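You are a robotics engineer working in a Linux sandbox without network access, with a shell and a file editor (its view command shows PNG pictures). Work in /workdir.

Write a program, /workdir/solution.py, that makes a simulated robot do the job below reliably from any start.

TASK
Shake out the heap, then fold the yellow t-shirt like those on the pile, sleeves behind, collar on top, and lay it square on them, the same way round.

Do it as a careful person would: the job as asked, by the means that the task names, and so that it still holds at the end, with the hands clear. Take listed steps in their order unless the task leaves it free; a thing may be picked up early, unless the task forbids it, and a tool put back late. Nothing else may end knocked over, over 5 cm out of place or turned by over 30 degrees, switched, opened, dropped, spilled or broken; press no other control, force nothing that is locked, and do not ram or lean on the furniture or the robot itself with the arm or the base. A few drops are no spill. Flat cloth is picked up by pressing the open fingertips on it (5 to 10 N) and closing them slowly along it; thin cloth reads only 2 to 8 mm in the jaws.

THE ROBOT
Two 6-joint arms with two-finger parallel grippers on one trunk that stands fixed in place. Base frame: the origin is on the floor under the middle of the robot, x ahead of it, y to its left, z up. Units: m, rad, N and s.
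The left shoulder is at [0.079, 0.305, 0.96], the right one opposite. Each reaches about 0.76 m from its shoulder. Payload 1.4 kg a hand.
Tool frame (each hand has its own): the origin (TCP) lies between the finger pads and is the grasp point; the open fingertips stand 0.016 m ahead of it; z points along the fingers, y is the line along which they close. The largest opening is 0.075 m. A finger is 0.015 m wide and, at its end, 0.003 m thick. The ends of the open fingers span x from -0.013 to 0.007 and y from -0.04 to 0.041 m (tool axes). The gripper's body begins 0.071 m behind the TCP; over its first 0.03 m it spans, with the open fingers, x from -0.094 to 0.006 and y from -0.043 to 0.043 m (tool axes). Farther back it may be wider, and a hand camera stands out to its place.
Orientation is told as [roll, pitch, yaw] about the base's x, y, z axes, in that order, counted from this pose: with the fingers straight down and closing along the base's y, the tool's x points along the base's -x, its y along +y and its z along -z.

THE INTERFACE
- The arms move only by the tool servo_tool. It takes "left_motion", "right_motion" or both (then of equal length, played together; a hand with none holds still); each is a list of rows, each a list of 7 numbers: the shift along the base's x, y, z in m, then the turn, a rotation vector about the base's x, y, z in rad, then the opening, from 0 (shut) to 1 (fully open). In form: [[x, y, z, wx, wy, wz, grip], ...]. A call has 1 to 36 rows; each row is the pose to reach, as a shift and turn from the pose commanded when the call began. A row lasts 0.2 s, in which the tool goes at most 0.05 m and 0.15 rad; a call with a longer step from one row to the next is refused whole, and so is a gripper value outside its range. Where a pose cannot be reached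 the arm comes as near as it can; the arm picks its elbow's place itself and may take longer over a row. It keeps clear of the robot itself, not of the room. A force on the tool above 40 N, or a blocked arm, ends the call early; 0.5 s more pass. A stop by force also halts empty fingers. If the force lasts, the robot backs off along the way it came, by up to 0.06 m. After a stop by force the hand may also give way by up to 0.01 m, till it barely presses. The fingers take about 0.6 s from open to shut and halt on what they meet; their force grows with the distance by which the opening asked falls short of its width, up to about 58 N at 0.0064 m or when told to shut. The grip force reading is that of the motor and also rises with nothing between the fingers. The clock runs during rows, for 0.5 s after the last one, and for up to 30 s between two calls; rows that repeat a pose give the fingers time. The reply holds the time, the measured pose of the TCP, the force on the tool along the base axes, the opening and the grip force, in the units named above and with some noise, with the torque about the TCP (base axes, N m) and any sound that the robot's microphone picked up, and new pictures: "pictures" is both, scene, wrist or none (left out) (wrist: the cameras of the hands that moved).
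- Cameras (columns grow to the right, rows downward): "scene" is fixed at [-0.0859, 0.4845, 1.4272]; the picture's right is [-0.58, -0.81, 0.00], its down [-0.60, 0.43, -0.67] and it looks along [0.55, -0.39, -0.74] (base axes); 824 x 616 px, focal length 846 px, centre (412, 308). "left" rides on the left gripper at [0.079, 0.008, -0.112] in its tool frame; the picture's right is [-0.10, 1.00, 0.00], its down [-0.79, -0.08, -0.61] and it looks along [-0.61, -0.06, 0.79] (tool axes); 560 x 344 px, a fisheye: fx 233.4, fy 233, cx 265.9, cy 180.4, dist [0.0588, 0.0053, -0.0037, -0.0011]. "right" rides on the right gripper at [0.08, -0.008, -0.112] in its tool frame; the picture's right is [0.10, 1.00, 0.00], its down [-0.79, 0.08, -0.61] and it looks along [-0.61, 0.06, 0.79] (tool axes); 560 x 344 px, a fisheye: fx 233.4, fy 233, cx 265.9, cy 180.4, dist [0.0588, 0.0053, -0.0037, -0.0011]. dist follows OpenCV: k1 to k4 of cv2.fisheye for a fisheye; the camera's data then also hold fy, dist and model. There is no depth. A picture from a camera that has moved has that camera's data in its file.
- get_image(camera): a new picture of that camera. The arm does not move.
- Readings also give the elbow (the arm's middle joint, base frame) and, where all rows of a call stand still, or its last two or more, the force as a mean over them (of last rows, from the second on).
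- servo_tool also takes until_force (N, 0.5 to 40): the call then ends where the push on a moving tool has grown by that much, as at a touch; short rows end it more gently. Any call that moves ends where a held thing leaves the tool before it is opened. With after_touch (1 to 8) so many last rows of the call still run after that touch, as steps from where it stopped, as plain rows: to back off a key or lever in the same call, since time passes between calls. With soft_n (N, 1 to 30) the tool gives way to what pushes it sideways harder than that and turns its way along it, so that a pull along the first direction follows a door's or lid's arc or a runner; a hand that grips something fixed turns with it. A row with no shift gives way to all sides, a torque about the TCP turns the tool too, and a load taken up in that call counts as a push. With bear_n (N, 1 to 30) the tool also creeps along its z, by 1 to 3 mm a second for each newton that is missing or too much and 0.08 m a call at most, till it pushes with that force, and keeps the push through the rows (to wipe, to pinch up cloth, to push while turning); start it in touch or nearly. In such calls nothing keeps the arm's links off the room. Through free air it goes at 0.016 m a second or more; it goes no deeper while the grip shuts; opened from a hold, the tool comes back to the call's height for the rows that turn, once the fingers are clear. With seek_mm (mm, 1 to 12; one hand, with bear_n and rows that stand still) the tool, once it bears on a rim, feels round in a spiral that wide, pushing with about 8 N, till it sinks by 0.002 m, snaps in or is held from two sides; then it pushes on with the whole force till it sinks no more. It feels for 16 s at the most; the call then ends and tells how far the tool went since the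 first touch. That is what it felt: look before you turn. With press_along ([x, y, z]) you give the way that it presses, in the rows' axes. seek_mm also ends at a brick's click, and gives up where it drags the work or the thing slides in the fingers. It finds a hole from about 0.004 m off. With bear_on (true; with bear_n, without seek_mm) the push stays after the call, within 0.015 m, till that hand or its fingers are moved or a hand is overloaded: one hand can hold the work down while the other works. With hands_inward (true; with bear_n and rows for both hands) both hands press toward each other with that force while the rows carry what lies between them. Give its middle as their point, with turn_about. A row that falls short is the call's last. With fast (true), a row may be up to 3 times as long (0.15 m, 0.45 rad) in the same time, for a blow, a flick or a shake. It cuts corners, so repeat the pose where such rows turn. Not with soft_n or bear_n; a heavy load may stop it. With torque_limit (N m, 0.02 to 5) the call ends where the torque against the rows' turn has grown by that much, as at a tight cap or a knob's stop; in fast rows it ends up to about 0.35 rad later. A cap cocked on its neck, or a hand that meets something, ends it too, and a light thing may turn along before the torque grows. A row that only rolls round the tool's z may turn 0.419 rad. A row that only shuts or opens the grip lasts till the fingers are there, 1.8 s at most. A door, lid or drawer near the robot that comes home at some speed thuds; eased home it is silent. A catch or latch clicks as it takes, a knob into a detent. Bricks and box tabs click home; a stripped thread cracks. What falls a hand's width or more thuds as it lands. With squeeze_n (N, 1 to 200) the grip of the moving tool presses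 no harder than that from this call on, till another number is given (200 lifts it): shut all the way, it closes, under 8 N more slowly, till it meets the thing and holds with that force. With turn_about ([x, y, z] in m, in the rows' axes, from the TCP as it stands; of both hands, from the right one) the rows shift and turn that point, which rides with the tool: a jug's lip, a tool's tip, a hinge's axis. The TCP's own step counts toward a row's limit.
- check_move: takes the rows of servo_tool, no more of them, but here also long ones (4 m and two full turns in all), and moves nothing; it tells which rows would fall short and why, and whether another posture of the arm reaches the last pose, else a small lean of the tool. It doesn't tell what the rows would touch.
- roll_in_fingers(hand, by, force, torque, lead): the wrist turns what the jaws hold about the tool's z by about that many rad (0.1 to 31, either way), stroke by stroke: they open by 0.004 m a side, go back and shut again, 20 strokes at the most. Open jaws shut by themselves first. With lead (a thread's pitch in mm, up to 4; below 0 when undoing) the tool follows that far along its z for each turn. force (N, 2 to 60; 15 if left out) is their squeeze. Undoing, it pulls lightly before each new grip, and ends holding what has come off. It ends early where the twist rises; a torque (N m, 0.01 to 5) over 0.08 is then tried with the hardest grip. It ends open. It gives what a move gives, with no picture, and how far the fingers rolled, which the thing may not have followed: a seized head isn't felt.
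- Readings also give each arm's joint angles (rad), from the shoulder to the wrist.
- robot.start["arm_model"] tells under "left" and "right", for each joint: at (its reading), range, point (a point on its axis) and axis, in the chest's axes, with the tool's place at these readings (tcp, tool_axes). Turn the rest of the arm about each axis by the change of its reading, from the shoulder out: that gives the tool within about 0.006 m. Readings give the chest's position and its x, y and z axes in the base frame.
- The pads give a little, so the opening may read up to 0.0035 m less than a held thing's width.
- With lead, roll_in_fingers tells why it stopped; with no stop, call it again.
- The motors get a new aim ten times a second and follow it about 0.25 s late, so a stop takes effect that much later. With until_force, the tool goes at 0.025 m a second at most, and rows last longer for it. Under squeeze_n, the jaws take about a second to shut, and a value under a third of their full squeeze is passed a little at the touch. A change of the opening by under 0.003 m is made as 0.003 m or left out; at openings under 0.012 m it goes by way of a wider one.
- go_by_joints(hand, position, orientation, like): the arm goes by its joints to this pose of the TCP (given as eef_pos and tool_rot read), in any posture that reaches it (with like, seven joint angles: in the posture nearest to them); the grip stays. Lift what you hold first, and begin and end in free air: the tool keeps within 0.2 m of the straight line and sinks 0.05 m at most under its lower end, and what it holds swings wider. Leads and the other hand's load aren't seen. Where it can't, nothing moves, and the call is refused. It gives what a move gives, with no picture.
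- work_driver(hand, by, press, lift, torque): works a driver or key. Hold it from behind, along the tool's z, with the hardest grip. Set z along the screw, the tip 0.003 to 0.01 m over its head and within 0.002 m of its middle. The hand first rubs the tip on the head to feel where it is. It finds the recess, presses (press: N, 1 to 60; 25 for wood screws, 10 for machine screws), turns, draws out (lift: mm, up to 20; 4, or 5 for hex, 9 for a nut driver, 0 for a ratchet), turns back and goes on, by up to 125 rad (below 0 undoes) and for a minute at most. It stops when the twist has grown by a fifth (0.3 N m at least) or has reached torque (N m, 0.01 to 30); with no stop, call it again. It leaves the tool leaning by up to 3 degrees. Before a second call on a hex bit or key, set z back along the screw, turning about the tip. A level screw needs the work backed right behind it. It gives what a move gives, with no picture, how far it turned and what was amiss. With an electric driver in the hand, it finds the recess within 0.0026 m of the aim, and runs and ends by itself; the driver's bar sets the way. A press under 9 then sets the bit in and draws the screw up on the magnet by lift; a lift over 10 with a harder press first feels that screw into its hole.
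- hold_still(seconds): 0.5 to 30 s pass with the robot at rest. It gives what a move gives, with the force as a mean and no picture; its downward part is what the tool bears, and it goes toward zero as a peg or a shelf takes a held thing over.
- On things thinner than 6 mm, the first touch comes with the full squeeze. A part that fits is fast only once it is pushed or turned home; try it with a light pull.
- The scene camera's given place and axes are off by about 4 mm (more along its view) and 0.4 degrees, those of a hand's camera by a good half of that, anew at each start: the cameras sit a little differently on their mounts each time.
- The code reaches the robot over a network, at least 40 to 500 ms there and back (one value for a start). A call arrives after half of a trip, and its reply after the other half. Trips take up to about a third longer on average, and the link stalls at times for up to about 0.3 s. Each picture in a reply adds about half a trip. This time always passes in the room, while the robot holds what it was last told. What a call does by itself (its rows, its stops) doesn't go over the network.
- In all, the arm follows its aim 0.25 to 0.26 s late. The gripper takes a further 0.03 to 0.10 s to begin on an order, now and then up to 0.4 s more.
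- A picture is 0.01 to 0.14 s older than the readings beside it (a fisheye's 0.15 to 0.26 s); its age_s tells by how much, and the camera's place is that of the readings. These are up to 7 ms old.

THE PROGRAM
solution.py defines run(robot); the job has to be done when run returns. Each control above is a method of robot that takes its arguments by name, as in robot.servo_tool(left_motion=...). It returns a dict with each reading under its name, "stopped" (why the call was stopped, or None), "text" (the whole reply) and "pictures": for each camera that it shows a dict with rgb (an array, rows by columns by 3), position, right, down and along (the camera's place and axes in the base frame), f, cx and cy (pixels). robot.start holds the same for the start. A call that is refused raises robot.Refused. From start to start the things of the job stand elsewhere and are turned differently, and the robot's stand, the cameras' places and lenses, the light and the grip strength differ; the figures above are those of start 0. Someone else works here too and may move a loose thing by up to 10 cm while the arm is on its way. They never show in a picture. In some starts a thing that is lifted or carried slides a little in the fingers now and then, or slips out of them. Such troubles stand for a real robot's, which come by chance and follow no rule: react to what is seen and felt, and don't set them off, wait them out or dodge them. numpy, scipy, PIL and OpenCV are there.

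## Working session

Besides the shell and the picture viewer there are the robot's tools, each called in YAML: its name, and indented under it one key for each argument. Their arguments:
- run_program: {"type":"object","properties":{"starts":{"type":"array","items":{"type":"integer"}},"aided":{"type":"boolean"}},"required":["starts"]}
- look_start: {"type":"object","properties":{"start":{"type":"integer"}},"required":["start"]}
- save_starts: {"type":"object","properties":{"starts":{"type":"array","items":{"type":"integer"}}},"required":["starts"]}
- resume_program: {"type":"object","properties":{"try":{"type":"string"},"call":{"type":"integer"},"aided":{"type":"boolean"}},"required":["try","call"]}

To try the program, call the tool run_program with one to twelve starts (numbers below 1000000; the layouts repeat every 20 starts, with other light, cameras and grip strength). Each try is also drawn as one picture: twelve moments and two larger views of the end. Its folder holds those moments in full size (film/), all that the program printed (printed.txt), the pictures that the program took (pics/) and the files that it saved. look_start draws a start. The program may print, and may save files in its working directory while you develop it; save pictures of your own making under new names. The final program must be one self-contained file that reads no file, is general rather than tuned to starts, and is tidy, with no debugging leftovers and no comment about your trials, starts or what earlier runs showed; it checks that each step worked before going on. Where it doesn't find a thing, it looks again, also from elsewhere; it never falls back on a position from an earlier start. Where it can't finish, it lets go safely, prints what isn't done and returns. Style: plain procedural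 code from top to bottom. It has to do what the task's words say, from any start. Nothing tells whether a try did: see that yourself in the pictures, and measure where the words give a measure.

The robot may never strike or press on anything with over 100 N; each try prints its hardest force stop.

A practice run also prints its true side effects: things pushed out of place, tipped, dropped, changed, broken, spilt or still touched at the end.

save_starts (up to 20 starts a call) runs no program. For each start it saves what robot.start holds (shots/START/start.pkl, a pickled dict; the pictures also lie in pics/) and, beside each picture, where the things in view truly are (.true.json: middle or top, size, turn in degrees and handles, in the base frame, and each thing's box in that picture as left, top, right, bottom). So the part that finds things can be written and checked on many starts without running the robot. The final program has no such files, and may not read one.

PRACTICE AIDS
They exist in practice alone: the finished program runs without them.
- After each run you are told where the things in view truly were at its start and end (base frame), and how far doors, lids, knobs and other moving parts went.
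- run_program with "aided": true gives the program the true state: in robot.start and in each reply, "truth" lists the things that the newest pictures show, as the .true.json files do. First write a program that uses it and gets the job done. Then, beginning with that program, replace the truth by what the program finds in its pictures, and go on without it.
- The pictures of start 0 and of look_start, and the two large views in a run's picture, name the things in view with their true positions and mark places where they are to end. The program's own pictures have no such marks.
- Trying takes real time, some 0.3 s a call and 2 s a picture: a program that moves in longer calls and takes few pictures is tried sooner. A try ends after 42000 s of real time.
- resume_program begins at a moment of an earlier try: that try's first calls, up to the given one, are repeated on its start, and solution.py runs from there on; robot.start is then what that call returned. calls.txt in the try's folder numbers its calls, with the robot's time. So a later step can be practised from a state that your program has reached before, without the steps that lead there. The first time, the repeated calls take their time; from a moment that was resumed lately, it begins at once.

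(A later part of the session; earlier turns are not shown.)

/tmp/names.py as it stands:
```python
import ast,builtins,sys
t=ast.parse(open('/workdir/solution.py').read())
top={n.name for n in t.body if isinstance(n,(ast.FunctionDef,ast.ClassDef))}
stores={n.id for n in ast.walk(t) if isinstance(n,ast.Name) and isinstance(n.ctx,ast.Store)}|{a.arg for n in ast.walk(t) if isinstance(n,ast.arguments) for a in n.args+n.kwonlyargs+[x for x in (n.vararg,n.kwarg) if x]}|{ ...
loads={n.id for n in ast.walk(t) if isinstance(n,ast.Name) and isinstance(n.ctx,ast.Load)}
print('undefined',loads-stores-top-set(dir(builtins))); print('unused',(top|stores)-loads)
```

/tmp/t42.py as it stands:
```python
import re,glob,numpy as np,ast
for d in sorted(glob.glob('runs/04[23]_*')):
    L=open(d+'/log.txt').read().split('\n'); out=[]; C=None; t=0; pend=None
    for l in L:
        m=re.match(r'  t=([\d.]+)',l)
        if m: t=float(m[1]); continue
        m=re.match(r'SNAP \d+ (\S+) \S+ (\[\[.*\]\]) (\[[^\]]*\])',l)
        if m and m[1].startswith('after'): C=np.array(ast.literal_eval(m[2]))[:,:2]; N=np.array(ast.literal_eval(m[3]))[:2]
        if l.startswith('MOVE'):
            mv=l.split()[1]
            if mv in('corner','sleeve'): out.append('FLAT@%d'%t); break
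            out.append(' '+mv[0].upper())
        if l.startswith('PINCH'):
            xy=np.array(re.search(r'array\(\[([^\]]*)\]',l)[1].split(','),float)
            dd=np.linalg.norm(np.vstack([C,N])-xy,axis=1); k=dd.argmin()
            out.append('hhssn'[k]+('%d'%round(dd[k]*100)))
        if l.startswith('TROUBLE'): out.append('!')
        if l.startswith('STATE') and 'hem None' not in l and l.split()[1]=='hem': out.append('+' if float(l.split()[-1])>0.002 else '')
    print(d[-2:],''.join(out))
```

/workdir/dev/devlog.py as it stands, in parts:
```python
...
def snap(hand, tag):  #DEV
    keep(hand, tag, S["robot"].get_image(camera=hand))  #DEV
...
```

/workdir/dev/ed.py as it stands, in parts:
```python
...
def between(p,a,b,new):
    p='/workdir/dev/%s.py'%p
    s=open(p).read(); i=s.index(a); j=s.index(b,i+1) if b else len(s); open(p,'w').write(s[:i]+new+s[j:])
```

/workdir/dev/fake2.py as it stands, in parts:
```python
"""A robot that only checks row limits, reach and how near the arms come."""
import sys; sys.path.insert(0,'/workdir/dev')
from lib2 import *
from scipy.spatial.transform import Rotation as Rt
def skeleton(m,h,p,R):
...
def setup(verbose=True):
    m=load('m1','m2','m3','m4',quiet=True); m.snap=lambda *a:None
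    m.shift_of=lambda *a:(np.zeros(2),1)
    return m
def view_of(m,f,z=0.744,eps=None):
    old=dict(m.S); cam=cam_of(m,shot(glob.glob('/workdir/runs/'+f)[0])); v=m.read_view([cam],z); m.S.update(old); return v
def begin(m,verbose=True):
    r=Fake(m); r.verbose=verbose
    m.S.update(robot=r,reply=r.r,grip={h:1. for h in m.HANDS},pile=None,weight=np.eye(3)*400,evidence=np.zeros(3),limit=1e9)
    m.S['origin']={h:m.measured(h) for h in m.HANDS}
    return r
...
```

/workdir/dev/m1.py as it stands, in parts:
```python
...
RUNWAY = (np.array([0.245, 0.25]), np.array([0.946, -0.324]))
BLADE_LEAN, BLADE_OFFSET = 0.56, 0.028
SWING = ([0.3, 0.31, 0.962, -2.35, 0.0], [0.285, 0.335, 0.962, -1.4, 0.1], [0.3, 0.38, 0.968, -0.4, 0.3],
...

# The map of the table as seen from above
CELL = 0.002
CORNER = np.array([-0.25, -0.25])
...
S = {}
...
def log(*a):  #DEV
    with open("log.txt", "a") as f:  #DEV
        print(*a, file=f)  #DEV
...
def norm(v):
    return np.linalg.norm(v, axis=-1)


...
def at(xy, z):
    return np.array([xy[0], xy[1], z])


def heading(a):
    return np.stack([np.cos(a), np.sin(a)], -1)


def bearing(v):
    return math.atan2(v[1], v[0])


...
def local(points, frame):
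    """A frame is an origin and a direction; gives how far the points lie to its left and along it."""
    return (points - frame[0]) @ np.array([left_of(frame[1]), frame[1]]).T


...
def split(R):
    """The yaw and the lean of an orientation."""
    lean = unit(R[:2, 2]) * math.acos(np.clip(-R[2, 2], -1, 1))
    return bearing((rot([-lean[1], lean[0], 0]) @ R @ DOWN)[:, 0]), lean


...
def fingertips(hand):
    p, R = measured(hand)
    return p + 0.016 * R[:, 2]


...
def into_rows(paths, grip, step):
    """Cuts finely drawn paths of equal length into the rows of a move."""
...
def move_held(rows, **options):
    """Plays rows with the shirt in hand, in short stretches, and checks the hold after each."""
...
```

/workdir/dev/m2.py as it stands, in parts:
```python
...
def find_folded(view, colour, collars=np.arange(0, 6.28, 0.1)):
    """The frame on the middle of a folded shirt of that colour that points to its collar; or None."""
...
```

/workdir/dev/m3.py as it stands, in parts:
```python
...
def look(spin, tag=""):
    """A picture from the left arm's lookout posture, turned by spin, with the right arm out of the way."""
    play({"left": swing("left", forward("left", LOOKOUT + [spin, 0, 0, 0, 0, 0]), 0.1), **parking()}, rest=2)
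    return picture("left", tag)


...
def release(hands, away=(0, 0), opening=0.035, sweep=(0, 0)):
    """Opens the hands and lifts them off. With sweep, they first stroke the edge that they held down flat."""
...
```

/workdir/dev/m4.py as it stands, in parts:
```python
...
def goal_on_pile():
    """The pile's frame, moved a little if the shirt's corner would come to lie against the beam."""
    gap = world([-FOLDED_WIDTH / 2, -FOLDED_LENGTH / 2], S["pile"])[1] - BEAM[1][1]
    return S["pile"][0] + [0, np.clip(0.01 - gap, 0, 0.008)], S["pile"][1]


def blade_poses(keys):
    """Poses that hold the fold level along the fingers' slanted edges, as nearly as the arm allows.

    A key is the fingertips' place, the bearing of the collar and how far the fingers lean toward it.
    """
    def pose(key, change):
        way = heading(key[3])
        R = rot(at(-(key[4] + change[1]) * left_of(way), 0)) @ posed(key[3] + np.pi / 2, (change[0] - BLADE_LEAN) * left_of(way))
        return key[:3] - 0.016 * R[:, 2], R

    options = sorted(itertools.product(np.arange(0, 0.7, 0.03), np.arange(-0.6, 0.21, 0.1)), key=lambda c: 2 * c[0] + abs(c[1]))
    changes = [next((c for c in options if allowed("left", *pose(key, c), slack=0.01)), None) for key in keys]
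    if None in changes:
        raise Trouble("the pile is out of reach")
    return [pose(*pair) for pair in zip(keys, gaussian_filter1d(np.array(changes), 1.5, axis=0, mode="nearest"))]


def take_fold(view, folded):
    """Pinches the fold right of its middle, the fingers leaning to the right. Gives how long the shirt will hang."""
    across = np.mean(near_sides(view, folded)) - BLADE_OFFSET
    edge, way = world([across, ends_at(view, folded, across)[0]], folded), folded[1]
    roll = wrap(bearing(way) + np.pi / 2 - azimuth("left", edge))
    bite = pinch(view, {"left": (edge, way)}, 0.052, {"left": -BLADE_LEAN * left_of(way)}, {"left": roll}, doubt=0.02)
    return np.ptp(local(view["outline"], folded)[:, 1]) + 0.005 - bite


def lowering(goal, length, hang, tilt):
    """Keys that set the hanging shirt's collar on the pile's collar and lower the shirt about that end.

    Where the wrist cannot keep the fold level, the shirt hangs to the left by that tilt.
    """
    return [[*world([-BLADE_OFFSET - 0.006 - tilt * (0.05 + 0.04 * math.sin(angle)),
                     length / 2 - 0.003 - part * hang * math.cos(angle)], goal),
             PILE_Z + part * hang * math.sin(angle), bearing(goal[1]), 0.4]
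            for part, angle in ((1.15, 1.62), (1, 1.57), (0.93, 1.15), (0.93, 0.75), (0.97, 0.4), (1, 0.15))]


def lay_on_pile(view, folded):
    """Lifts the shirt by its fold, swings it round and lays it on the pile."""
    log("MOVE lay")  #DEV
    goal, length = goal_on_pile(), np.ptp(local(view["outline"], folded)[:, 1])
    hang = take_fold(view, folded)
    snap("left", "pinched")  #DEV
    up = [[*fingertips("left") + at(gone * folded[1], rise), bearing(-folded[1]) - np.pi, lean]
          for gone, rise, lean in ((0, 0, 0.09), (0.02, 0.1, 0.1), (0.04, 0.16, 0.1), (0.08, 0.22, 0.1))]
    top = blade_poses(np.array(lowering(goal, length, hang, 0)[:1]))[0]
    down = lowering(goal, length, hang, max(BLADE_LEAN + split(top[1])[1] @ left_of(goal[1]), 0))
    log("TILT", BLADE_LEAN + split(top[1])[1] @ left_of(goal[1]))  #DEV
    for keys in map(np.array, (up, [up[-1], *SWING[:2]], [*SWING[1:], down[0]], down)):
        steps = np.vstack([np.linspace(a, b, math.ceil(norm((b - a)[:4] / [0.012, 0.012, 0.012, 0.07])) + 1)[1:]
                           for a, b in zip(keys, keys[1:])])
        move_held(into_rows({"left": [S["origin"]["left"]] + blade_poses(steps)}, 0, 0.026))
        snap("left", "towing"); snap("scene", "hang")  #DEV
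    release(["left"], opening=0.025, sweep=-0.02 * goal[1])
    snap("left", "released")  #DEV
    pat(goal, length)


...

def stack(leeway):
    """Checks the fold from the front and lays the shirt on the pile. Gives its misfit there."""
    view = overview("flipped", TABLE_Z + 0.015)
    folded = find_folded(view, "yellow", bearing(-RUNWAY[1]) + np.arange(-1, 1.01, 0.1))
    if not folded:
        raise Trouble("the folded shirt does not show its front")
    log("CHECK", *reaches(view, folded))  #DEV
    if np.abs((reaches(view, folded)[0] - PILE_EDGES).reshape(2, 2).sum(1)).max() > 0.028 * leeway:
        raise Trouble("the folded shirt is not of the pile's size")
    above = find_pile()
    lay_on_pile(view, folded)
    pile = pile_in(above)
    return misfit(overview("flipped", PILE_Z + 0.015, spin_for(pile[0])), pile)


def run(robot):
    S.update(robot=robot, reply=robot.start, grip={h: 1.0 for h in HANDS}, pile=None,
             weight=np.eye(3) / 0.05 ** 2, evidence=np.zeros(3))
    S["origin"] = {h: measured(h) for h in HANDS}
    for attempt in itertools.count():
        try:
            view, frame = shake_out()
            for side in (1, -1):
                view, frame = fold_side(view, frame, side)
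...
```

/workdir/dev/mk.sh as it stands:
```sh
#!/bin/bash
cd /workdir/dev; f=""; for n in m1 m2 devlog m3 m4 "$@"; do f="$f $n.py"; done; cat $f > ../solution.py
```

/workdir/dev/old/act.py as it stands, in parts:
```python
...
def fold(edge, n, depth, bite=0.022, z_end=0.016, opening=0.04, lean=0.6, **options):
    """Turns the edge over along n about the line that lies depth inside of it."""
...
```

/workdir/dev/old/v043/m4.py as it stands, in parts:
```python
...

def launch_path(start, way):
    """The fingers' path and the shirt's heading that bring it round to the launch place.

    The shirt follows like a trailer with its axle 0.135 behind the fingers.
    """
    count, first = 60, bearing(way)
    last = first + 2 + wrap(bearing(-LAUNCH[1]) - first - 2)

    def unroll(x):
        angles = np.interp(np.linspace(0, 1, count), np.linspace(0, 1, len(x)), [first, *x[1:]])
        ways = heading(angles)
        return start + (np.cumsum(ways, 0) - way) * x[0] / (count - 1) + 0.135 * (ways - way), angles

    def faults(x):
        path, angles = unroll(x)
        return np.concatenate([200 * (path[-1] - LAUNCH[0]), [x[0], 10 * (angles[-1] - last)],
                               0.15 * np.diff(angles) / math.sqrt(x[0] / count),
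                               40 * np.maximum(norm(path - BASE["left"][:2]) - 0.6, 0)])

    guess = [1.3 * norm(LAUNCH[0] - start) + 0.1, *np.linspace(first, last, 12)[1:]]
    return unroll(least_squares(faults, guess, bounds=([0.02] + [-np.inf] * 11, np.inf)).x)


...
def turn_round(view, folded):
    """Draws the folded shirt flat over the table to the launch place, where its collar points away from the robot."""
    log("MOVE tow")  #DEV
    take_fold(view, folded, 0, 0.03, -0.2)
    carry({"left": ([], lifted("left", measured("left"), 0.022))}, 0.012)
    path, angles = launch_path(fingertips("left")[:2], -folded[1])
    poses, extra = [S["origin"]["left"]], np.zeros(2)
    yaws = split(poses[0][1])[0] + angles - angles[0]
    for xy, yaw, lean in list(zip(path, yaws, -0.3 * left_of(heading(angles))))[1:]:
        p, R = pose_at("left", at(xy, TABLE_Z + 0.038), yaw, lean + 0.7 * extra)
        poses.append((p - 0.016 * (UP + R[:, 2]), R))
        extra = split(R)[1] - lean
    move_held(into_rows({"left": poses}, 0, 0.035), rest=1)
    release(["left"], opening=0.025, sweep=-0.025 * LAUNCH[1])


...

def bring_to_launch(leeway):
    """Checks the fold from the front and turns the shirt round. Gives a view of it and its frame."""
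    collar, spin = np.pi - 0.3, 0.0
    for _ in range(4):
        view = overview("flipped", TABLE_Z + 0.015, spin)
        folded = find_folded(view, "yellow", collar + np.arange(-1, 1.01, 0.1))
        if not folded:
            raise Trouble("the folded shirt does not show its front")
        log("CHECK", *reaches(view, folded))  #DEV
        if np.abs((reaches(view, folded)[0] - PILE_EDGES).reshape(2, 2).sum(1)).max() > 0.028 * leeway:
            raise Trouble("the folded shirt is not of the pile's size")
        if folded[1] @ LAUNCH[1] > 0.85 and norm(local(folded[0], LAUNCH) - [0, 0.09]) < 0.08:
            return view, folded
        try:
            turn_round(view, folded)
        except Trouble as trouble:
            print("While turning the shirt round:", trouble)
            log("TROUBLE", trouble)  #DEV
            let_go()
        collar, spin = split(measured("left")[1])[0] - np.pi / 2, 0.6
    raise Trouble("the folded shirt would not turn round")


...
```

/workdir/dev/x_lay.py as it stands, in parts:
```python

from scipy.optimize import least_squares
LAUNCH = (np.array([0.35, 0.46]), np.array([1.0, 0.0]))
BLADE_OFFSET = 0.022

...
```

```bash
cd /workdir; mkdir -p dev/old/v047; cp dev/m[1-4].py dev/old/v047/; python3 - <<'EOF'
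import sys; sys.path.insert(0,'/workdir/dev'); from ed import *
s=open('dev/old/v043/m4.py').read()
tow=s[s.index('def launch_path'):s.index('def blade_poses')].replace('0, 0.035), rest=1)','0, 0.035))')
launch=s[s.index('def bring_to_launch'):s.index('def run(')]
sub('m1','from scipy.spatial','from scipy.optimize import least_squares\nfrom scipy.spatial')
between('m1','SWING = ','\n# The map','')
sub('m1','BLADE_LEAN, BLADE_OFFSET','LAUNCH = (np.array([0.35, 0.46]), np.array([1.0, 0.0]))\nBLADE_LEAN, BLADE_OFFSET')
between('m4','def take_fold','def lowering','')
sub('m4','def blade_poses',tow+'def blade_poses')
between('m4','def stack(','def run(',launch)
between('m4','def lay_on_pile','    release(["left"], opening=0.025, sweep=-0.02 *','''def lay_on_pile(view, folded):
    """Lifts the shirt by its fold, sets its collar on the pile's collar and lowers it about that end."""
    log("MOVE lay")  #DEV
    goal, length = goal_on_pile(), np.ptp(local(view["outline"], folded)[:, 1])
    hang = length + 0.005 - take_fold(view, folded, BLADE_OFFSET, 0.052, BLADE_LEAN)
    snap("left", "pinched")  #DEV
    up = [[*fingertips("left") + at(gone * folded[1], rise), bearing(folded[1]), lean]
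          for gone, rise, lean in ((0, 0, 0.09), (0.02, 0.1, 0.1), (0.04, 0.16, 0.2), (0.07, 0.24, 0.3))]
    top = blade_poses(np.array(lowering(goal, length, hang, 0)[:1]))[0]
    tilt = max(math.asin(-top[1][2] @ [math.cos(BLADE_LEAN), 0, math.sin(BLADE_LEAN)]), 0)
    down = lowering(goal, length, hang, tilt)
    log("TILT", tilt)  #DEV
    for keys in map(np.array, (up, [up[-1], down[0]], down)):
        steps = np.vstack([np.linspace(a, b, math.ceil(norm(b[:3] - a[:3]) / 0.012) + 1)[1:] for a, b in zip(keys, keys[1:])])
        move_held(into_rows({"left": [S["origin"]["left"]] + blade_poses(steps)}, 0, 0.026))
        snap("left", "towing")  #DEV
''')
sub('m4','np.arange(-0.6, 0.21, 0.1)), key=lambda c: 2 * c[0] + abs(c[1]))','np.arange(-0.6, 0.41, 0.1)), key=lambda c: 4 * c[0] + abs(c[1]))')
sub('m4','''    """Keys that set the hanging shirt's collar on the pile's collar and lower the shirt about that end.
''','''    """Keys for the fingers from above the pile's collar down to its fold.
''')
EOF
dev/mk.sh; python3 /tmp/names.py; cat > /tmp/t65.py <<'EOF'
import sys,time; sys.path.insert(0,'/workdir/dev')
from fake2 import *
m=setup(); r=begin(m,False)
np.set_printoptions(precision=2,suppress=True,linewidth=220)
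v=view_of(m,'043_start79/shot_040_279_left_flipped.pkl',0.755); fr=m.find_folded(v,'yellow')
tilts=[]; bp=m.blade_poses
def spy(keys):
    out=bp(keys); tilts.append([np.arcsin((R@[-np.cos(0.56),0,-np.sin(0.56)])[2]) for p,R in out]); backs.append([m.split(R)[1]@m.heading(k[3]) for (p,R),k in zip(out,keys)]); return out
m.blade_poses=spy; backs=[]
for xy,a in (((-0.038,0.637),0.6),((0.001,0.681),0.65),((0.03,0.557),0.25),((0.071,0.625),0.57),((0.02,0.562),0.74),((0.04,0.65),0.3),((0.1,0.62),0.3),((0.05,0.647),1.07)):
    m.S['pile']=(np.array(xy),m.heading(a)); m.look(0.6); tilts.clear(); backs.clear(); t0=r.r['t']
    m.lay_on_pile(v,fr); print(xy,a,'top %.2f'%tilts[0][0],np.array(tilts[2][::6]),np.array(tilts[3][::4]),np.array(backs[3][::4]))
EOF
python3 /tmp/t65.py
```

```text
undefined set()
unused {'run', '_'}
(-0.038, 0.637) 0.6 top 0.19 [-0.   -0.   -0.    0.01  0.07  0.12] [0.15 0.17 0.2  0.18 0.13 0.07 0.01] [0.73 0.6  0.47 0.39 0.38 0.36 0.35]
(0.001, 0.681) 0.65 top 0.15 [-0.   -0.   -0.    0.    0.05  0.09  0.12] [0.12 0.11 0.12 0.14 0.12 0.06 0.01] [0.76 0.74 0.64 0.46 0.38 0.37 0.36]
(0.03, 0.557) 0.25 top 0.26 [ 0.   -0.    0.    0.06  0.19] [0.2  0.17 0.16 0.09 0.02 0.   0.  ] [0.48 0.39 0.38 0.34 0.32 0.36 0.36]
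(0.071, 0.625) 0.57 top 0.04 [ 0.    0.   -0.    0.    0.01] [ 0.02  0.    0.02  0.02  0.   -0.   -0.  ] [0.72 0.7  0.54 0.41 0.36 0.36 0.36]
(0.02, 0.562) 0.74 top -0.00 [ 0. -0.  0. -0. -0.  0.] [-0. -0. -0. -0. -0. -0. -0.] [0.61 0.5  0.43 0.36 0.36 0.36 0.36]
(0.04, 0.65) 0.3 top 0.21 [-0.   -0.    0.01  0.07  0.15] [0.21 0.22 0.24 0.21 0.16 0.09 0.02] [0.63 0.52 0.43 0.4  0.38 0.33 0.3 ]
(0.1, 0.62) 0.3 top 0.10 [ 0.   -0.    0.    0.05] [ 0.08  0.09  0.11  0.09  0.05  0.   -0.  ] [0.72 0.6  0.5  0.41 0.36 0.36 0.36]
(0.05, 0.647) 1.07 top -0.00 [ 0. -0.  0. -0.  0. -0. -0.] [-0. -0. -0. -0. -0. -0. -0.] [0.43 0.36 0.36 0.36 0.36 0.36 0.36]
```

```bash
cd /workdir; python3 /tmp/t42.py 2>&1 | cut -c1-420 | tail -26; cat /tmp/t48.py | head -30
```

```text
44  Tn4 Th2 Ps7h2 Ps1s2! Ts10 Th1 Ps9h1 Hh2h3+ Ch1h2 Hh0h2FLAT@273
45  Tn2 Th8 Ps8h8 Tn5 Th0 Ps8h2 Ps10s2! Th0 Ts6 Ph0s6 Ph0s2 Ph2s4 Ps1s2 Hh2h2+ Ch1h3
47  Th4 Tn5 Th1 Ps1h1 Ps2s2 Hh3h2! Tn3 Th3 Ps9h5 Ps1h5 Hh4h3 Hh3h2 Hh3h2 Hh3h3! Th6 Ts5
49  Ts9 Ts2 Ph3s0 Ps2s1 Hh1h2+ Ch1h2 Hh5h1 Ts6 Ts2 Ph2s1 Ps3s1 Hh2h1+ Ch2h2 Hh1h2FLAT@411
50  Ts3 Ts1 Ph5s2 Ph1s2 Ps5s1 Hh4h1+ Ch3h2! Ch3h2! Th3 Ps5h1 Ps2s2 Hh3h2FLAT@315
52  Tn5 Th4 Ps4h3 Ps2s2 Ph0s3 Ps2s1 Th1 Ts3 Ph3s0 Ps3s1 Hh2h2+ Ch2h2 Hh2h3! Ts5
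54  Tn4 Th3 Pn7h5 Ps1h5 Hh4h1 Hh3h2 Hh3h3 Hh3h3! Th2 Pn1h3 Hh4h2+ Ch4h4 Hh3h3! Hh3h3! Th3 Pn3h6 Hh3h1 Hh3h1
55  Tn1 Th3 Ps4h3 Th7 Ts1 Ps2s2 Hh3h2+ Ch2h3 Hh0h3 Hh2h3 Hh1h3FLAT@303
57  Tn3 Th1 Ps2h1 Ps2s1 Hh2h3FLAT@137
58  Tn4 Th2 Ps3h1 Pn6h3 Ps1h2 Ps1s1! Ts2 Th3 Ps2h0 Ps2s1 Hh2h2FLAT@326
59  Ts4 Ts1 Ph0s1 Ps1s1 Hh3h2+ Ch3h2 Hh2h3FLAT@239
62  Ts3 Ts1 Ph1s1 Ps1s1 Hh3h2+ Ch3h2 Hh2h2FLAT@194
61  Tn4 Th3 Hs10h2 Hs4h4 Th2 Ps5h2 Ps5s1! Ts1 Ts6 Ph2s7 Ps2s2 Hh1h3+ Ch1h2 Hh4h3 Sn5s1 Hh2h2FLAT@442
63  Tn3 Th3 Pn7h8 Ps2h8 Ps6h5! Tn5 Th3 Pn2h9 Hh10h7 Sn1s2 Th3 Ts9 Th12 Ps9h11 Ps1h9 Hh8h6! Th9 Ts12 Ts13 Th8 Ts6 Th6 Ts5 Th9 Pn6h9 Ps2h9! Ts9!
65  Tn4 Th7 Pn6h7 Ps1h8 Ps2h5! Th10 Ts9 Ph4s7 Ps1s1 Ph1s4 Ph0n4! Ts2 Th1 Pn6h1 Ch3h1 Hh2h3 Ss1s5 Hh2h2FLAT@580
66  Tn2 Th2 Ps10h2 Hh0h1 Hh1h1 Ss0s9 Hh1h1 Hh0h1FLAT@250
67  Th4 Tn4 Ph2s7 Ps1s1 Hh3h2+ Ch3h2 Hh3h2 Hh4h1 Hh3h2 Hh7h2 Th5 Ps2h3 Hs2h3 Hs4h2 Hs4h2 Hh2h3! Hh2h3 Th1 Ts11 Th4 Ps1h4 Ps1s1 Hh3h2FLAT@668
68  Tn4 Th4 Pn6h4 Hh2h2+ Ch3h0 Hh0h4 Ss6s1 Hh1h2 Hh2h3 Hh1h2 Th2 Ps1h5 Pn4h6 Ts1 Th4 Ps2h4 Ps2s1 Hh3h2+ Ch2h2 Hh3h1 Hh3h2FLAT@576
71  Tn1 Th3 Ps3h3 Ps2s2 Hh2h2FLAT@141
72  Tn4 Th4 Ps4h1 Ps2h2 Ps6h1 Ps7s1! Ts2 Ts3 Ph1s2 Ps2s3! Hh2h2+ Ch2h2 Hh3h2! Th3 Ps8h4 Ps2h3! Tn6 Th3 Ps2h2 Ps1s2 Hh2h2!
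73  Tn5 Th4 Ps5h3 Ps2s2 Hh2h2FLAT@188
76  Ts7 Ts3 Ps1s2 Hh3h2+ Ch2h2 Hh2h2FLAT@174
79  Ts1 Th1 Ps1h1 Ps1s1 Hh2h3FLAT@141
82  Ts3 Th1 Ps0h3 Hs3h3 Hh1h8 Ss1n11 Hh2h2FLAT@206
import sys,re; sys.path.insert(0,'/workdir/dev')
from lib2 import *
m=load('m1','m2','m3','m4',quiet=True); ims=[];names=[]
for r in sorted(glob.glob('runs/04[23]_*')):
    for f in sorted(glob.glob(r+'/shot_*_after_hem.pkl')):
        d=shot(f); v=m.read_view([cam_of(m,d)],0.744); m.S['pile']=None
        if m.print_of(v,v['yellow'])[1]>0.0003: continue
        tips=m.find_tips(v); hem=m.find_hem(v,tips,[m.HEM_PLACE])
        im=np.ascontiguousarray(v['top'][...,::-1]); tr=truth_of(d)
        for k,c in enumerate(tr['own_corners']): cv2.circle(im,px(c),3,((0,0,255),(0,0,255),(255,0,0),(255,0,0))[k],-1)
        cv2.circle(im,px(tr['neck']),3,(0,255,0),-1); txt='no hem'
        if hem:
            fr=m.square_up(v,hem[0],(1,-1)); box(m,im,fr,0.155,0,0.425,(255,255,255))
            try: ok=m.lies_flat(v,fr)
            except m.Trouble: ok=False
            txt='%s %.2f'%('OK' if ok else 'no',m.least_sleeve(v,fr))
        ims.append(crop(im,0.18,0.78,-0.08,0.52,0.7)); names.append('%s %d %s'%(r[-2:],d['t'],txt))
print(len(ims))
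cv2.imwrite('/workdir/view/a.png',mont(ims,9,None,names))
```

```bash
cd /workdir; python3 - <<'EOF'
import glob,re
for f in sorted(glob.glob('runs/04[23]_*/log.txt')):
    L=open(f).read().split('\n'); mv=''
    for i,l in enumerate(L):
        if l.startswith('MOVE'): mv=l[5:14]; i0=i
        if l.startswith('TROUBLE'):
            calls=[x for x in L[i0:i] if x.startswith('  t=')]
            ops=[re.search(r' (left|right) to.* open (\S+)',x).groups() for x in calls[-6:]]
            t=re.match(r'  t=(\d+)',calls[-1]).group(1) if calls else '?'
            print(f.split('/')[1][9:],t,mv.split()[0],'|',l[8:60],'|',' '.join(h[0]+'%.1f'%(float(o)*1000) for h,o in ops))
EOF
```

```text
44 98 pair | an arm fell short of its goal | r46.3 l46.3 l4.8 r2.4 l4.6 r2.4
45 205 pair | a move was stopped: stopped in row 8 (right hand): t | l0.0 l52.1 l71.9 l2.7 l2.6 r0.3
47 151 hem | the shirt slipped out of the fingers | l40.0 l40.0 l1.7 r2.9 l0.0 r2.9
47 372 hem | the shirt slipped out of the fingers | l39.7 l39.7 l1.7 r2.6 l0.3 r2.6
50 181 change | an arm fell short of its goal | l39.8 r75.0 l39.8 r40.0
50 194 change | an arm fell short of its goal | l39.8 r74.8 l39.8 r39.8
52 407 hem | an arm fell short of its goal | l40.2 r39.6
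54 187 hem | an arm fell short of its goal | l40.3 r74.6 l40.3 r39.5
54 316 hem | an arm fell short of its goal | l40.0 r40.0
54 324 hem | an arm fell short of its goal | l40.3 r39.8
57 310 lay | the shirt does not lie neatly on the pile | l7.7 l7.7 l24.8 l24.8 l7.7 r6.8
58 176 pair | the shirt slipped out of the fingers | r1.5 l52.4 l59.2 l1.3 l0.4 r1.3
62 278 half | the shirt slipped out of the fingers | l43.7 l43.7 l2.1 r1.8 l2.1 r0.0
61 185 pair | the fingers got no hold on the shirt | l52.0 l54.8 l0.0 l52.4 l68.0 l0.0
61 477 sleeve | the fingers got no hold on the shirt | l52.8 l48.8 l0.0 l52.8 l61.6 l0.0
61 501 sleeve | the fingers got no hold on the shirt | l52.4 l49.2 l0.0 l52.4 l62.4 l0.0
61 524 sleeve | the fingers got no hold on the shirt | l52.4 l48.4 l0.0 l52.4 l62.0 l0.0
61 548 sleeve | the fingers got no hold on the shirt | l52.0 l49.2 l0.0 l52.0 l62.0 l0.0
61 571 sleeve | the fingers got no hold on the shirt | l52.8 l48.8 l0.0 l52.8 l61.6 l0.0
61 595 sleeve | the fingers got no hold on the shirt | l52.8 l48.4 l0.0 l52.8 l61.6 l0.0
61 601 sleeve | a side would not stay folded | l52.8 l61.6 l0.0 l35.2 l8.0 r8.0
61 707 pair | the shirt would not lie flat | l2.4 r3.2 l2.4 r3.2 l35.2 r35.2
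63 110 pair | a move was stopped: stopped in row 5 (left hand): th | l45.5 r45.5 l45.5 r45.5
63 402 hem | the shirt slipped out of the fingers | l48.5 l48.8 l48.8 l1.5 l0.4 r2.6
63 658 pair | a move was stopped: stopped in row 6 (left hand): th | l45.9 r46.2 l45.9 r46.2
63 688 tip | the shirt would not lie flat | l50.3 l3.0 l2.6 l2.6 l2.6 l34.8
65 146 pair | a move was stopped: stopped in row 6 (left hand): th | l45.8 r46.1 l45.8 r46.1
65 311 pair | a move was stopped: stopped in row 13 (right hand):  | l46.3 l46.3 l2.6 r2.2 l2.5 r0.0
67 457 hem | an arm fell short of its goal | l40.0 r40.0 l40.0 r40.0
72 199 pair | an arm fell short of its goal | r45.9 l45.3 l2.6 r2.2 l2.5 r2.2
72 335 pair | a move was stopped: stopped in row 7 (right hand): t | l2.2 r1.7 l2.2 r1.6 l35.2 r34.7
72 418 hem | an arm fell short of its goal | l40.3 r40.1 l40.3 r40.1
72 509 pair | a move was stopped: stopped in row 6 (left hand): th | l45.6 r46.0 l45.5 r46.0
72 688 hem | the shirt would not lie flat | l2.8 r2.6 l2.6 r2.6 l34.6 r34.6
82 335 tow | a move was refused: the controller broke the call of | l47.9 l47.9 l5.9 l3.6
82 686 pair | the shirt would not lie flat | l2.6 r2.3 l2.6 r2.3 l34.7 r35.3
```

```bash
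cd /workdir; python3 - <<'EOF'
import glob,re
for r,T in (('043_start67',457),('043_start72',418),('043_start72',199),('043_start72',335),('043_start65',311),('042_start44',98),('042_start45',205)):
    L=open('runs/%s/log.txt'%r).read().split('\n')
    for i,l in enumerate(L):
        if l.startswith('MOVE'): i0=i
        if l.startswith('TROUBLE'):
            calls=[x for x in L[i0:i] if x.startswith('  t=')]
            if int(re.match(r'  t=(\d+)',calls[-1]).group(1))==T:
                print('==',r,T)
                for x in [x for x in L[i0:i] if x.startswith('PINCH')]: print(x[:150])
                for x in calls[-4:]: print(re.sub(r'\s+',' ',x)[:420])
EOF
```

```text
== 043_start67 457
PINCH left (array([0.237, 0.16 ]), array([0.481, 0.877])) (-0.49211283536357, array([-0.142,  0.179])) r 0.221 opening 0.040
PINCH right (array([0.448, 0.041]), array([0.481, 0.877])) (2.6463031515394766, array([-0.08 ,  0.146])) r 0.518 opening 0.040
 t=456.3 (13s) left to [0.233 0.163 0.818] y-0.5 [-0.1 0.2] err [-0.001 -0. -0.001] [-0.008 -0.013 0.006] F [0.7, -0.3, 2.1] open 0.04 
 t=456.3 (13s) right to [0.45 0.041 0.817] y2.5 [-0.1 0.1] err [ 0.001 -0.009 0.036] [-0.016 0.006 -0.06 ] F [-9.6, -7.7, -1.6] open 0.04 ['row 24 (row 24: the arm would meet the other arm; short by 0.01 m and 0.052 rad)'] 
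 t=457.9 (3s) left to [0.229 0.173 0.755] y-0.5 [-0.2 0.2] err [ 0.001 -0.007 0.056] [-0.024 -0.052 0.004] F [-3.5, 2.1, 0.7] open 0.04 ['row 1 (row 1: the arm would meet the other arm; short by 0.021 m and 0.07 rad)'] 
 t=457.9 (3s) right to [0.456 0.033 0.752] y2.6 [-0.1 0.1] err [-0.002 0. 0.07 ] [-0.017 0.011 -0.096] F [-7.3, -5.5, 1.6] open 0.04 
== 043_start72 418
PINCH left (array([0.307, 0.149]), array([0.556, 0.831])) (-0.5962219152875688, array([ 0.166, -0.004])) r 0.287 opening 0.040
PINCH right (array([0.515, 0.009]), array([0.556, 0.831])) (2.5421940716154774, array([ 0.224, -0.043])) r 0.552 opening 0.040
 t=415.9 (15s) left to [0.306 0.151 0.817] y-0.6 [ 0.2 -0. ] err [-0.001 -0. 0.002] [-0.001 0.005 0.01 ] F [1.0, 0.2, 1.6] open 0.0403 
 t=415.9 (15s) right to [0.519 0.007 0.818] y2.4 [ 0.2 -0. ] err [0.003 0. 0.003] [ 0.014 -0. 0.004] F [-8.9, -7.4, 1.0] open 0.0401 
 t=418.5 (15s) left to [0.306 0.141 0.752] y-0.6 [ 0.2 -0. ] err [0.001 0.001 0.017] [-0.003 -0.005 -0.005] F [-2.3, 1.9, 3.6] open 0.0403 
 t=418.5 (15s) right to [0.513 0.017 0.755] y2.5 [ 0.3 -0.1] err [ 0.003 -0.004 0.045] [ 0.024 0.02 -0.049] F [-0.4, -0.2, 1.8] open 0.0401 ['row 2 (row 2: the arm would meet the other arm; short by 0.011 m and 0.052 rad)'] 
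== 043_start72 199
PINCH left (array([0.682, 0.408]), array([-0.963,  0.271])) (0.36708461795939085, array([0.552, 0.315])) r 0.607 opening 0.046
PINCH right (array([0.272, 0.206]), array([0.932, 0.364])) (1.958746210636722, array([-0.047,  0.358])) r 0.550 opening 0.046
 t=197.9 (79s) left to [0.661 0.413 0.761] y0.3 [0.6 0.3] err [ 0.009 -0.001 0.006] [ 0.005 -0.043 0.004] F [8.7, 0.1, 4.1] open 0.0026 
 t=197.9 (79s) right to [0.286 0.239 0.762] y2.0 [-0.1 0.5] err [0. 0.007 0.008] [0.031 0.004 0.001] F [-1.7, -4.7, 5.6] open 0.0022 
 t=199.4 (52s) left to [0.314 0.504 1.21 ] y1.2 [0.5 0.6] err [ 0.354 -0.09 -0.368] [ 0.165 0.215 -0.677] F [11.2, 2.0, -0.3] open 0.0025 
 t=199.4 (52s) right to [0.206 0.096 1.21 ] y2.9 [0.2 0.6] err [ 0.08 0.15 -0.382] [-0.063 0.714 -0.599] F [2.7, 7.2, -1.5] open 0.0022 ['row 2 (row 2: the arm would meet the other arm; short by 0.02 m and 0.035 rad)'] 
== 043_start72 335
PINCH left (array([0.312, 0.406]), array([ 0.368, -0.93 ])) (0.37661015079556764, array([ 0.033, -0.084])) r 0.270 opening 0.046
PINCH right (array([ 0.498, -0.058]), array([-0.649,  0.761])) (0.7001534653319824, array([0.049, 0.159])) r 0.498 opening 0.046
 t=333.6 (246s) left to [0.657 0.423 0.782] y-0.3 [0.6 0.1] err [ 0.006 0.004 -0. ] [ 0.023 -0.016 -0.011] F [-10.4, -1.6, 3.2] open 0.0022 
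 t=333.6 (246s) right to [ 0.543 -0.003 0.782] y0.0 [0.2 0.5] err [ 0.007 -0.005 0. ] [-0.002 -0.004 -0.016] F [-11.3, -3.4, 0.5] open 0.0016 
 t=335.8 (96s) left to [0.651 0.417 0.901] y-0.3 [0.7 0.1] err [-0.005 0. -0.059] [-0.012 0.066 0.002] F [-7.6, -1.8, -1.5] open 0.0352 stopped in row 7 (right hand): the arm was blocked; the commanded pose is now the measured one 
 t=335.8 (96s) right to [ 0.557 -0.035 0.901] y0.0 [0.2 0.6] err [-0.023 -0.001 -0.072] [-0.038 0.152 0.03 ] F [-4.2, -0.8, -2.1] open 0.0347 stopped in row 7 (right hand): the arm was blocked; the commanded pose is now the measured one 
== 043_start65 311
PINCH left (array([0.42, 0.28]), array([ 0.95 , -0.312])) (1.2504252793084119, array([ 0.064, -0.095])) r 0.363 opening 0.046
PINCH right (array([ 0.6  , -0.006]), array([-0.825,  0.565])) (0.7404663571347817, array([0.399, 0.495])) r 0.604 opening 0.046
 t=307.6 (195s) left to [0.444 0.268 0.756] y1.3 [ 0.1 -0.1] err [ 0.003 -0.002 0.001] [-0.024 -0.003 -0.008] F [-5.9, 1.9, 7.8] open 0.0026 
 t=307.6 (195s) right to [0.576 0.02 0.755] y0.6 [0.4 0.5] err [0.012 0.003 0.007] [ 0.018 -0.046 0.009] F [7.1, 3.8, 3.3] open 0.0022 
 t=311.7 (255s) left to [0.295 0.431 1.21 ] y0.5 [0.6 0.4] err [ 0.027 -0.028 -0.057] [-0.127 0.04 0.084] F [1.0, 0.6, -0.9] open 0.0025 stopped in row 13 (right hand): the held thing left the tool; the commanded pose is now the measured one 
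 t=311.7 (255s) right to [0.225 0.169 1.21 ] y-0.1 [0.2 0.9] err [ 0.057 -0.02 -0.055] [-0.071 -0.107 0.055] F [-0.1, 0.7, 0.0] open 0.0 stopped in row 13 (right hand): the held thing left the tool; the commanded pose is now the measured one 
== 042_start44 98
PINCH left (array([0.658, 0.4  ]), array([-0.953, -0.304])) (-0.13649270262978858, array([ 0.54, -0.17])) r 0.583 opening 0.046
PINCH right (array([0.258, 0.222]), array([0.959, 0.284])) (1.8784677278293267, array([-0.038,  0.427])) r 0.559 opening 0.046
 t=97.4 (55s) left to [0.638 0.374 0.748] y-0.1 [ 0.5 -0.2] err [0.012 0.004 0.008] [ 0.012 -0.052 -0.011] F [6.1, 4.5, 5.3] open 0.0048 
 t=97.4 (55s) right to [0.274 0.256 0.761] y1.9 [-0.1 0.6] err [-0.001 0.008 0.006] [0.029 0.01 0.004] F [-4.2, -9.3, 5.8] open 0.0024 
 t=98.5 (31s) left to [0.311 0.491 1.21 ] y0.9 [0.5 0.6] err [ 0.336 -0.116 -0.392] [-0.15 0.163 -0.908] F [2.7, 0.5, -2.2] open 0.0046 ['row 2 (row 2: the arm would meet the other arm; short by 0.014 m and 0.017 rad)'] 
 t=98.5 (31s) right to [0.209 0.109 1.21 ] y2.9 [0.3 0.6] err [ 0.063 0.155 -0.392] [ 0.048 0.843 -0.656] F [-0.7, -0.5, -3.0] open 0.0024 ['row 2 (row 2: the arm would meet the other arm; short by 0.023 m and 0.052 rad)'] 
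== 042_start45 205
PINCH left (array([0.632, 0.416]), array([-0.982, -0.191])) (-0.3523334683286131, array([ 0.491, -0.282])) r 0.566 opening 0.046
PINCH right (array([0.272, 0.23 ]), array([0.981, 0.193])) (1.7878291061144072, array([-0.014,  0.497])) r 0.570 opening 0.046
 t=200.2 (56s) left to [0.615 0.438 0.755] y-0.5 [ 0.5 -0.3] err [0. 0.001 0.009] [ 0.011 -0.006 0.011] F [-10.2, -3.2, 8.9] open 0.0719 
 t=201.9 (44s) left to [0.598 0.406 0.755] y-0.5 [ 0.5 -0.3] err [0.009 0.003 0.01 ] [ 0.005 -0.047 0.002] F [5.9, 4.7, 6.3] open 0.0027 
 t=205.0 (105s) left to [0.307 0.475 1.21 ] y0.4 [0.6 0.5] err [ 0.153 -0.033 -0.172] [-0.113 0.142 -0.356] F [-0.4, 0.0, -0.2] open 0.0026 stopped in row 8 (right hand): the held thing left the tool; the commanded pose is now the measured one 
 t=205.0 (105s) right to [0.213 0.125 1.21 ] y2.6 [0.3 0.7] err [ 0.032 0.061 -0.176] [-0.012 0.342 -0.22 ] F [1.2, 2.0, 1.9] open 0.0003 stopped in row 8 (right hand): the held thing left the tool; the commanded pose is now the measured one 
```

```bash
cd /workdir; python3 - <<'EOF'
import glob,re
for f in sorted(glob.glob('runs/04[23]_*/log.txt')):
    L=open(f).read().split('\n'); idx=[i for i,l in enumerate(L) if l.startswith('MOVE')]+[len(L)]
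    for k in range(1,len(idx)-1):
        seg=L[idx[k]:idx[k+1]]; meet=any('meet' in x for x in seg)
        if 'change' in L[idx[k-1]] or meet:
            P=[re.findall(r'-?\d+\.\d*',x) for x in seg if x.startswith('PINCH')][:2]
            room=[x for x in seg if 'room' in x][:3]
            if len(P)==2: print(f.split('/')[1][9:],L[idx[k-1]][5:11],L[idx[k]][5:9],'MEET' if meet else '    ',' | '.join('%s,%s way %s,%s y%.1f l%s,%s'%(*p[:4],float(p[4]),p[5][:5],p[6][:5]) for p in P),room[0][8:] if room else '', sorted(set(re.findall(r'meet ([a-z\' ]*)',' '.join(seg)))))
EOF
```

```text
44 pair pair MEET 0.658,0.4 way -0.953,-0.304 y-0.1 l0.54,-0.17 | 0.258,0.222 way 0.959,0.284 y1.9 l-0.03,0.427 {'left': array([-0.137, -0.061]), 'right': array([0.137, 0.061])} [np.float64(0.0995540578510884), np.float64(0.05613094397424613)] ['the other arm']
44 change hem      0.308,0.156 way 0.599,0.801 y-0.6 l0.166,-0.01 | 0.495,0.01 way 0.599,0.801 y2.5 l0.054,0.072 {'left': array([ 0.118, -0.092]), 'right': array([-0.118,  0.092])} [np.float64(0.056461308552847214), np.float64(0.057512351552198936)] []
49 change hem      0.28,0.162 way 0.715,0.699 y-0.8 l0.162,-0.03 | 0.516,-0.004 way 0.715,0.699 y2.4 l0.271,-0.11 {'left': array([ 0.123, -0.086]), 'right': array([-0.123,  0.086])} [np.float64(0.08583076214617343), np.float64(0.08583076214617343)] []
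49 change hem      0.326,0.188 way 0.723,0.691 y-0.8 l0.162,-0.03 | 0.512,-0.002 way 0.723,0.691 y2.4 l0.27,-0.11 {'left': array([ 0.105, -0.107]), 'right': array([-0.105,  0.107])} [np.float64(0.07078908200137636), np.float64(0.07078908200137636)] []
50 hem chan MEET 0.327,0.416 way 0.905,-0.426 y1.1 l0.021,-0.16 | 0.214,0.171 way 0.905,-0.426 y1.3 l0.104,0.047 {'left': array([-0.063, -0.136]), 'right': array([0.063, 0.136])} [np.float64(0.10506912031302144), np.float64(0.10962845817640589)] ["the robot's body"]
50 change chan MEET 0.327,0.414 way 0.903,-0.429 y1.1 l0.021,-0.16 | 0.215,0.171 way 0.903,-0.429 y1.3 l0.104,0.046 {'left': array([-0.063, -0.136]), 'right': array([0.063, 0.136])} [np.float64(0.10332637193798877), np.float64(0.1078402273458129)] ["the robot's body"]
52 hem chan MEET 0.31,0.421 way 0.942,-0.334 y1.2 l0.037,-0.16 | 0.215,0.148 way 0.942,-0.334 y1.2 l0.108,0.036 {'left': array([-0.049, -0.142]), 'right': array([0.049, 0.142])} [np.float64(0.1181629523207258), np.float64(0.1181629523207258)] ["the robot's body"]
52 change hem MEET 0.28,0.163 way 0.533,0.846 y-0.6 l0.048,0.076 | 0.501,0.025 way 0.533,0.846 y2.6 l0.225,-0.03 {'left': array([ 0.127, -0.08 ]), 'right': array([-0.127,  0.08 ])} [np.float64(0.07299647642091706), np.float64(0.07761895920345296)] ['the other arm']
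54 hem hem MEET 0.323,0.435 way 0.914,-0.406 y1.1 l0.025,-0.16 | 0.215,0.187 way 0.914,-0.406 y1.4 l0.118,0.118 {'left': array([-0.06 , -0.138]), 'right': array([0.06 , 0.138])} [np.float64(0.11071188142524395), np.float64(0.11071188142524395)] ["the robot's body"]
54 change hem MEET 0.282,0.111 way 0.439,0.899 y-0.5 l0.04,0.081 | 0.507,-0.002 way 0.439,0.899 y2.7 l0.165,0.019 {'left': array([ 0.134, -0.068]), 'right': array([-0.134,  0.068])} [np.float64(0.05677105715263124), np.float64(0.0593536917857845)] ['the other arm']
54 hem hem MEET 0.282,0.11 way 0.439,0.899 y-0.5 l0.04,0.081 | 0.507,-0.004 way 0.439,0.899 y2.7 l0.165,0.019 {'left': array([ 0.134, -0.068]), 'right': array([-0.134,  0.068])} [np.float64(0.05687249771878022), np.float64(0.05687249771878022)] ['the other arm']
55 change hem      0.294,0.174 way 0.711,0.703 y-0.8 l0.162,-0.03 | 0.494,0.012 way 0.711,0.703 y2.4 l0.111,0.025 {'left': array([ 0.117, -0.094]), 'right': array([-0.117,  0.094])} [np.float64(0.07259856304241588), np.float64(0.07259856304241588)] []
59 change hem      0.307,0.172 way 0.613,0.79 y-0.7 l0.166,-0.01 | 0.502,0.01 way 0.613,0.79 y2.5 l0.166,-0.01 {'left': array([ 0.115, -0.096]), 'right': array([-0.115,  0.096])} [np.float64(0.06522913580145762), np.float64(0.06522913580145762)] []
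62 change hem      0.288,0.13 way 0.529,0.849 y-0.6 l0.107,0.039 | 0.498,-0.002 way 0.529,0.849 y2.6 l-0.01,0.113 {'left': array([ 0.127, -0.08 ]), 'right': array([-0.127,  0.08 ])} [np.float64(0.06599568275034302), np.float64(0.06618349015537243)] []
61 change hem      0.317,0.196 way 0.784,0.621 y-0.9 l0.157,-0.05 | 0.491,-0.006 way 0.784,0.621 y2.2 l-0.01,0.165 [0.083 0.083 0.086] []
65 change hem      0.293,0.14 way 0.526,0.851 y-0.6 l0.166,0.002 | 0.498,-0.002 way 0.526,0.851 y2.6 l-0.01,0.113 [0.063 0.063 0.064] []
67 change hem      0.304,0.154 way 0.628,0.778 y-0.7 l0.165,-0.01 | 0.492,0.004 way 0.628,0.778 y2.5 l0.002,0.114 [0.057 0.057 0.059] []
67 hem hem MEET 0.237,0.16 way 0.481,0.877 y-0.5 l-0.14,0.179 | 0.448,0.041 way 0.481,0.877 y2.6 l-0.08,0.146 [0.053 0.053 0.053] ['the other arm']
67 hem hem MEET 0.237,0.16 way 0.484,0.875 y-0.5 l-0.14,0.179 | 0.447,0.042 way 0.484,0.875 y2.6 l-0.07,0.146 [0.051 0.051 0.052] ['the other arm']
68 change hem      0.293,0.117 way 0.544,0.839 y-0.6 l0.166,-0.00 | 0.503,-0.021 way 0.544,0.839 y2.6 l-0.06,0.151 [0.07  0.07  0.068] []
68 change hem      0.307,0.181 way 0.684,0.729 y-0.8 l0.163,-0.03 | 0.507,-0.005 way 0.684,0.729 y2.4 l0.163,-0.03 [0.094 0.094 0.092] []
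72 pair pair MEET 0.682,0.408 way -0.963,0.271 y0.4 l0.552,0.315 | 0.272,0.206 way 0.932,0.364 y2.0 l-0.04,0.358 [0.101 0.081 0.059] ['the other arm']
72 change hem MEET 0.307,0.149 way 0.556,0.831 y-0.6 l0.166,-0.00 | 0.515,0.009 way 0.556,0.831 y2.5 l0.224,-0.04 [0.064 0.064 0.069] ['the other arm']
76 change hem      0.3,0.143 way 0.526,0.85 y-0.6 l0.166,0.002 | 0.511,-0.003 way 0.526,0.85 y2.6 l0.107,0.04 [0.069 0.069 0.069] []
79 change hem      0.321,0.142 way 0.524,0.852 y-0.6 l0.52,-0.22 | 0.497,0.016 way 0.524,0.852 y2.6 l0.107,0.04 [0.027 0.027 0.032] []
```

```bash
cd /workdir; python3 - <<'EOF'
import glob,re,collections
out=collections.defaultdict(list)
for f in sorted(glob.glob('runs/043_*/log.txt')):
    L=open(f).read().split('\n'); idx=[i for i,l in enumerate(L) if l.startswith('MOVE')]+[len(L)]
    for k in range(len(idx)-1):
        seg=L[idx[k]:idx[k+1]]; 
        if not any(x.startswith('PINCH') for x in seg): continue
        j=[x.startswith('PINCH') for x in seg].index(True)
        room=[x for x in seg[:j] if 'room' in x]
        if room:
            g=min(map(float,re.findall(r'-?\d+\.\d*',room[-1])))
            out[L[idx[k]][5:]].append((g,'M' if any('meet' in x for x in seg) else 'B' if any('blocked' in x or 'force on' in x for x in seg) else '',len(room)))
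for k,v in out.items(): print(k,' '.join('%d%s%s'%(g*1000,s,"'"*(n-1)) for g,s,n in sorted(v)))
EOF
grep -h "stopped in" runs/043_*/log.txt | sed 's/.*stopped in/stopped in/' | cut -c1-140 | sort | uniq -c
```

```text
hem 51M 53M 55 57 60 60B' 61'' 63 64M 67 67 68 69 69 78 79 79 82 83 84 89 91 92 93 95 95 97 98 100 100 100 101 103 103 105 105 106 106 108 109 112 115 117 119 127 138
pair 59M 73 77'' 86 87 88 93 123 156 162 190B 195 203 206B 216 218 222B 228B 245 245 249 251 251 252 254 258 260 263 263 267 268 270 275 276 279 280 280 281 281 287 289 291 293 296 298 301 301 303 306 310 311 313 313 317 325 330 378B
change 67 83 86 89 90 91 96 106
shoulders 108 178 187 194 203 227 254
      1 stopped in row 13 (right hand): the held thing left the tool; the commanded pose is now the measured one
      2 stopped in row 13 (right hand): the held thing left the tool; the commanded pose is now the measured one  
      1 stopped in row 3 (left hand): the arm was blocked; the commanded pose is now the measured one  
      3 stopped in row 5 (left hand): the force on the tool passed its limit at 47 N (the readings are from after the stop); the commanded pose is n
      3 stopped in row 6 (left hand): the force on the tool passed its limit at 46 N (the readings are from after the stop); the commanded pose is n
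      3 stopped in row 6 (left hand): the force on the tool passed its limit at 47 N (the readings are from after the stop); the commanded pose is n
      3 stopped in row 6 (left hand): the force on the tool passed its limit at 49 N (the readings are from after the stop); the commanded pose is n
      2 stopped in row 6 (right hand): the arm was blocked (forearm on something outside); the commanded pose is now the measured one  
      1 stopped in row 7 (right hand): the arm was blocked; the commanded pose is now the measured one
      2 stopped in row 7 (right hand): the arm was blocked; the commanded pose is now the measured one  
```

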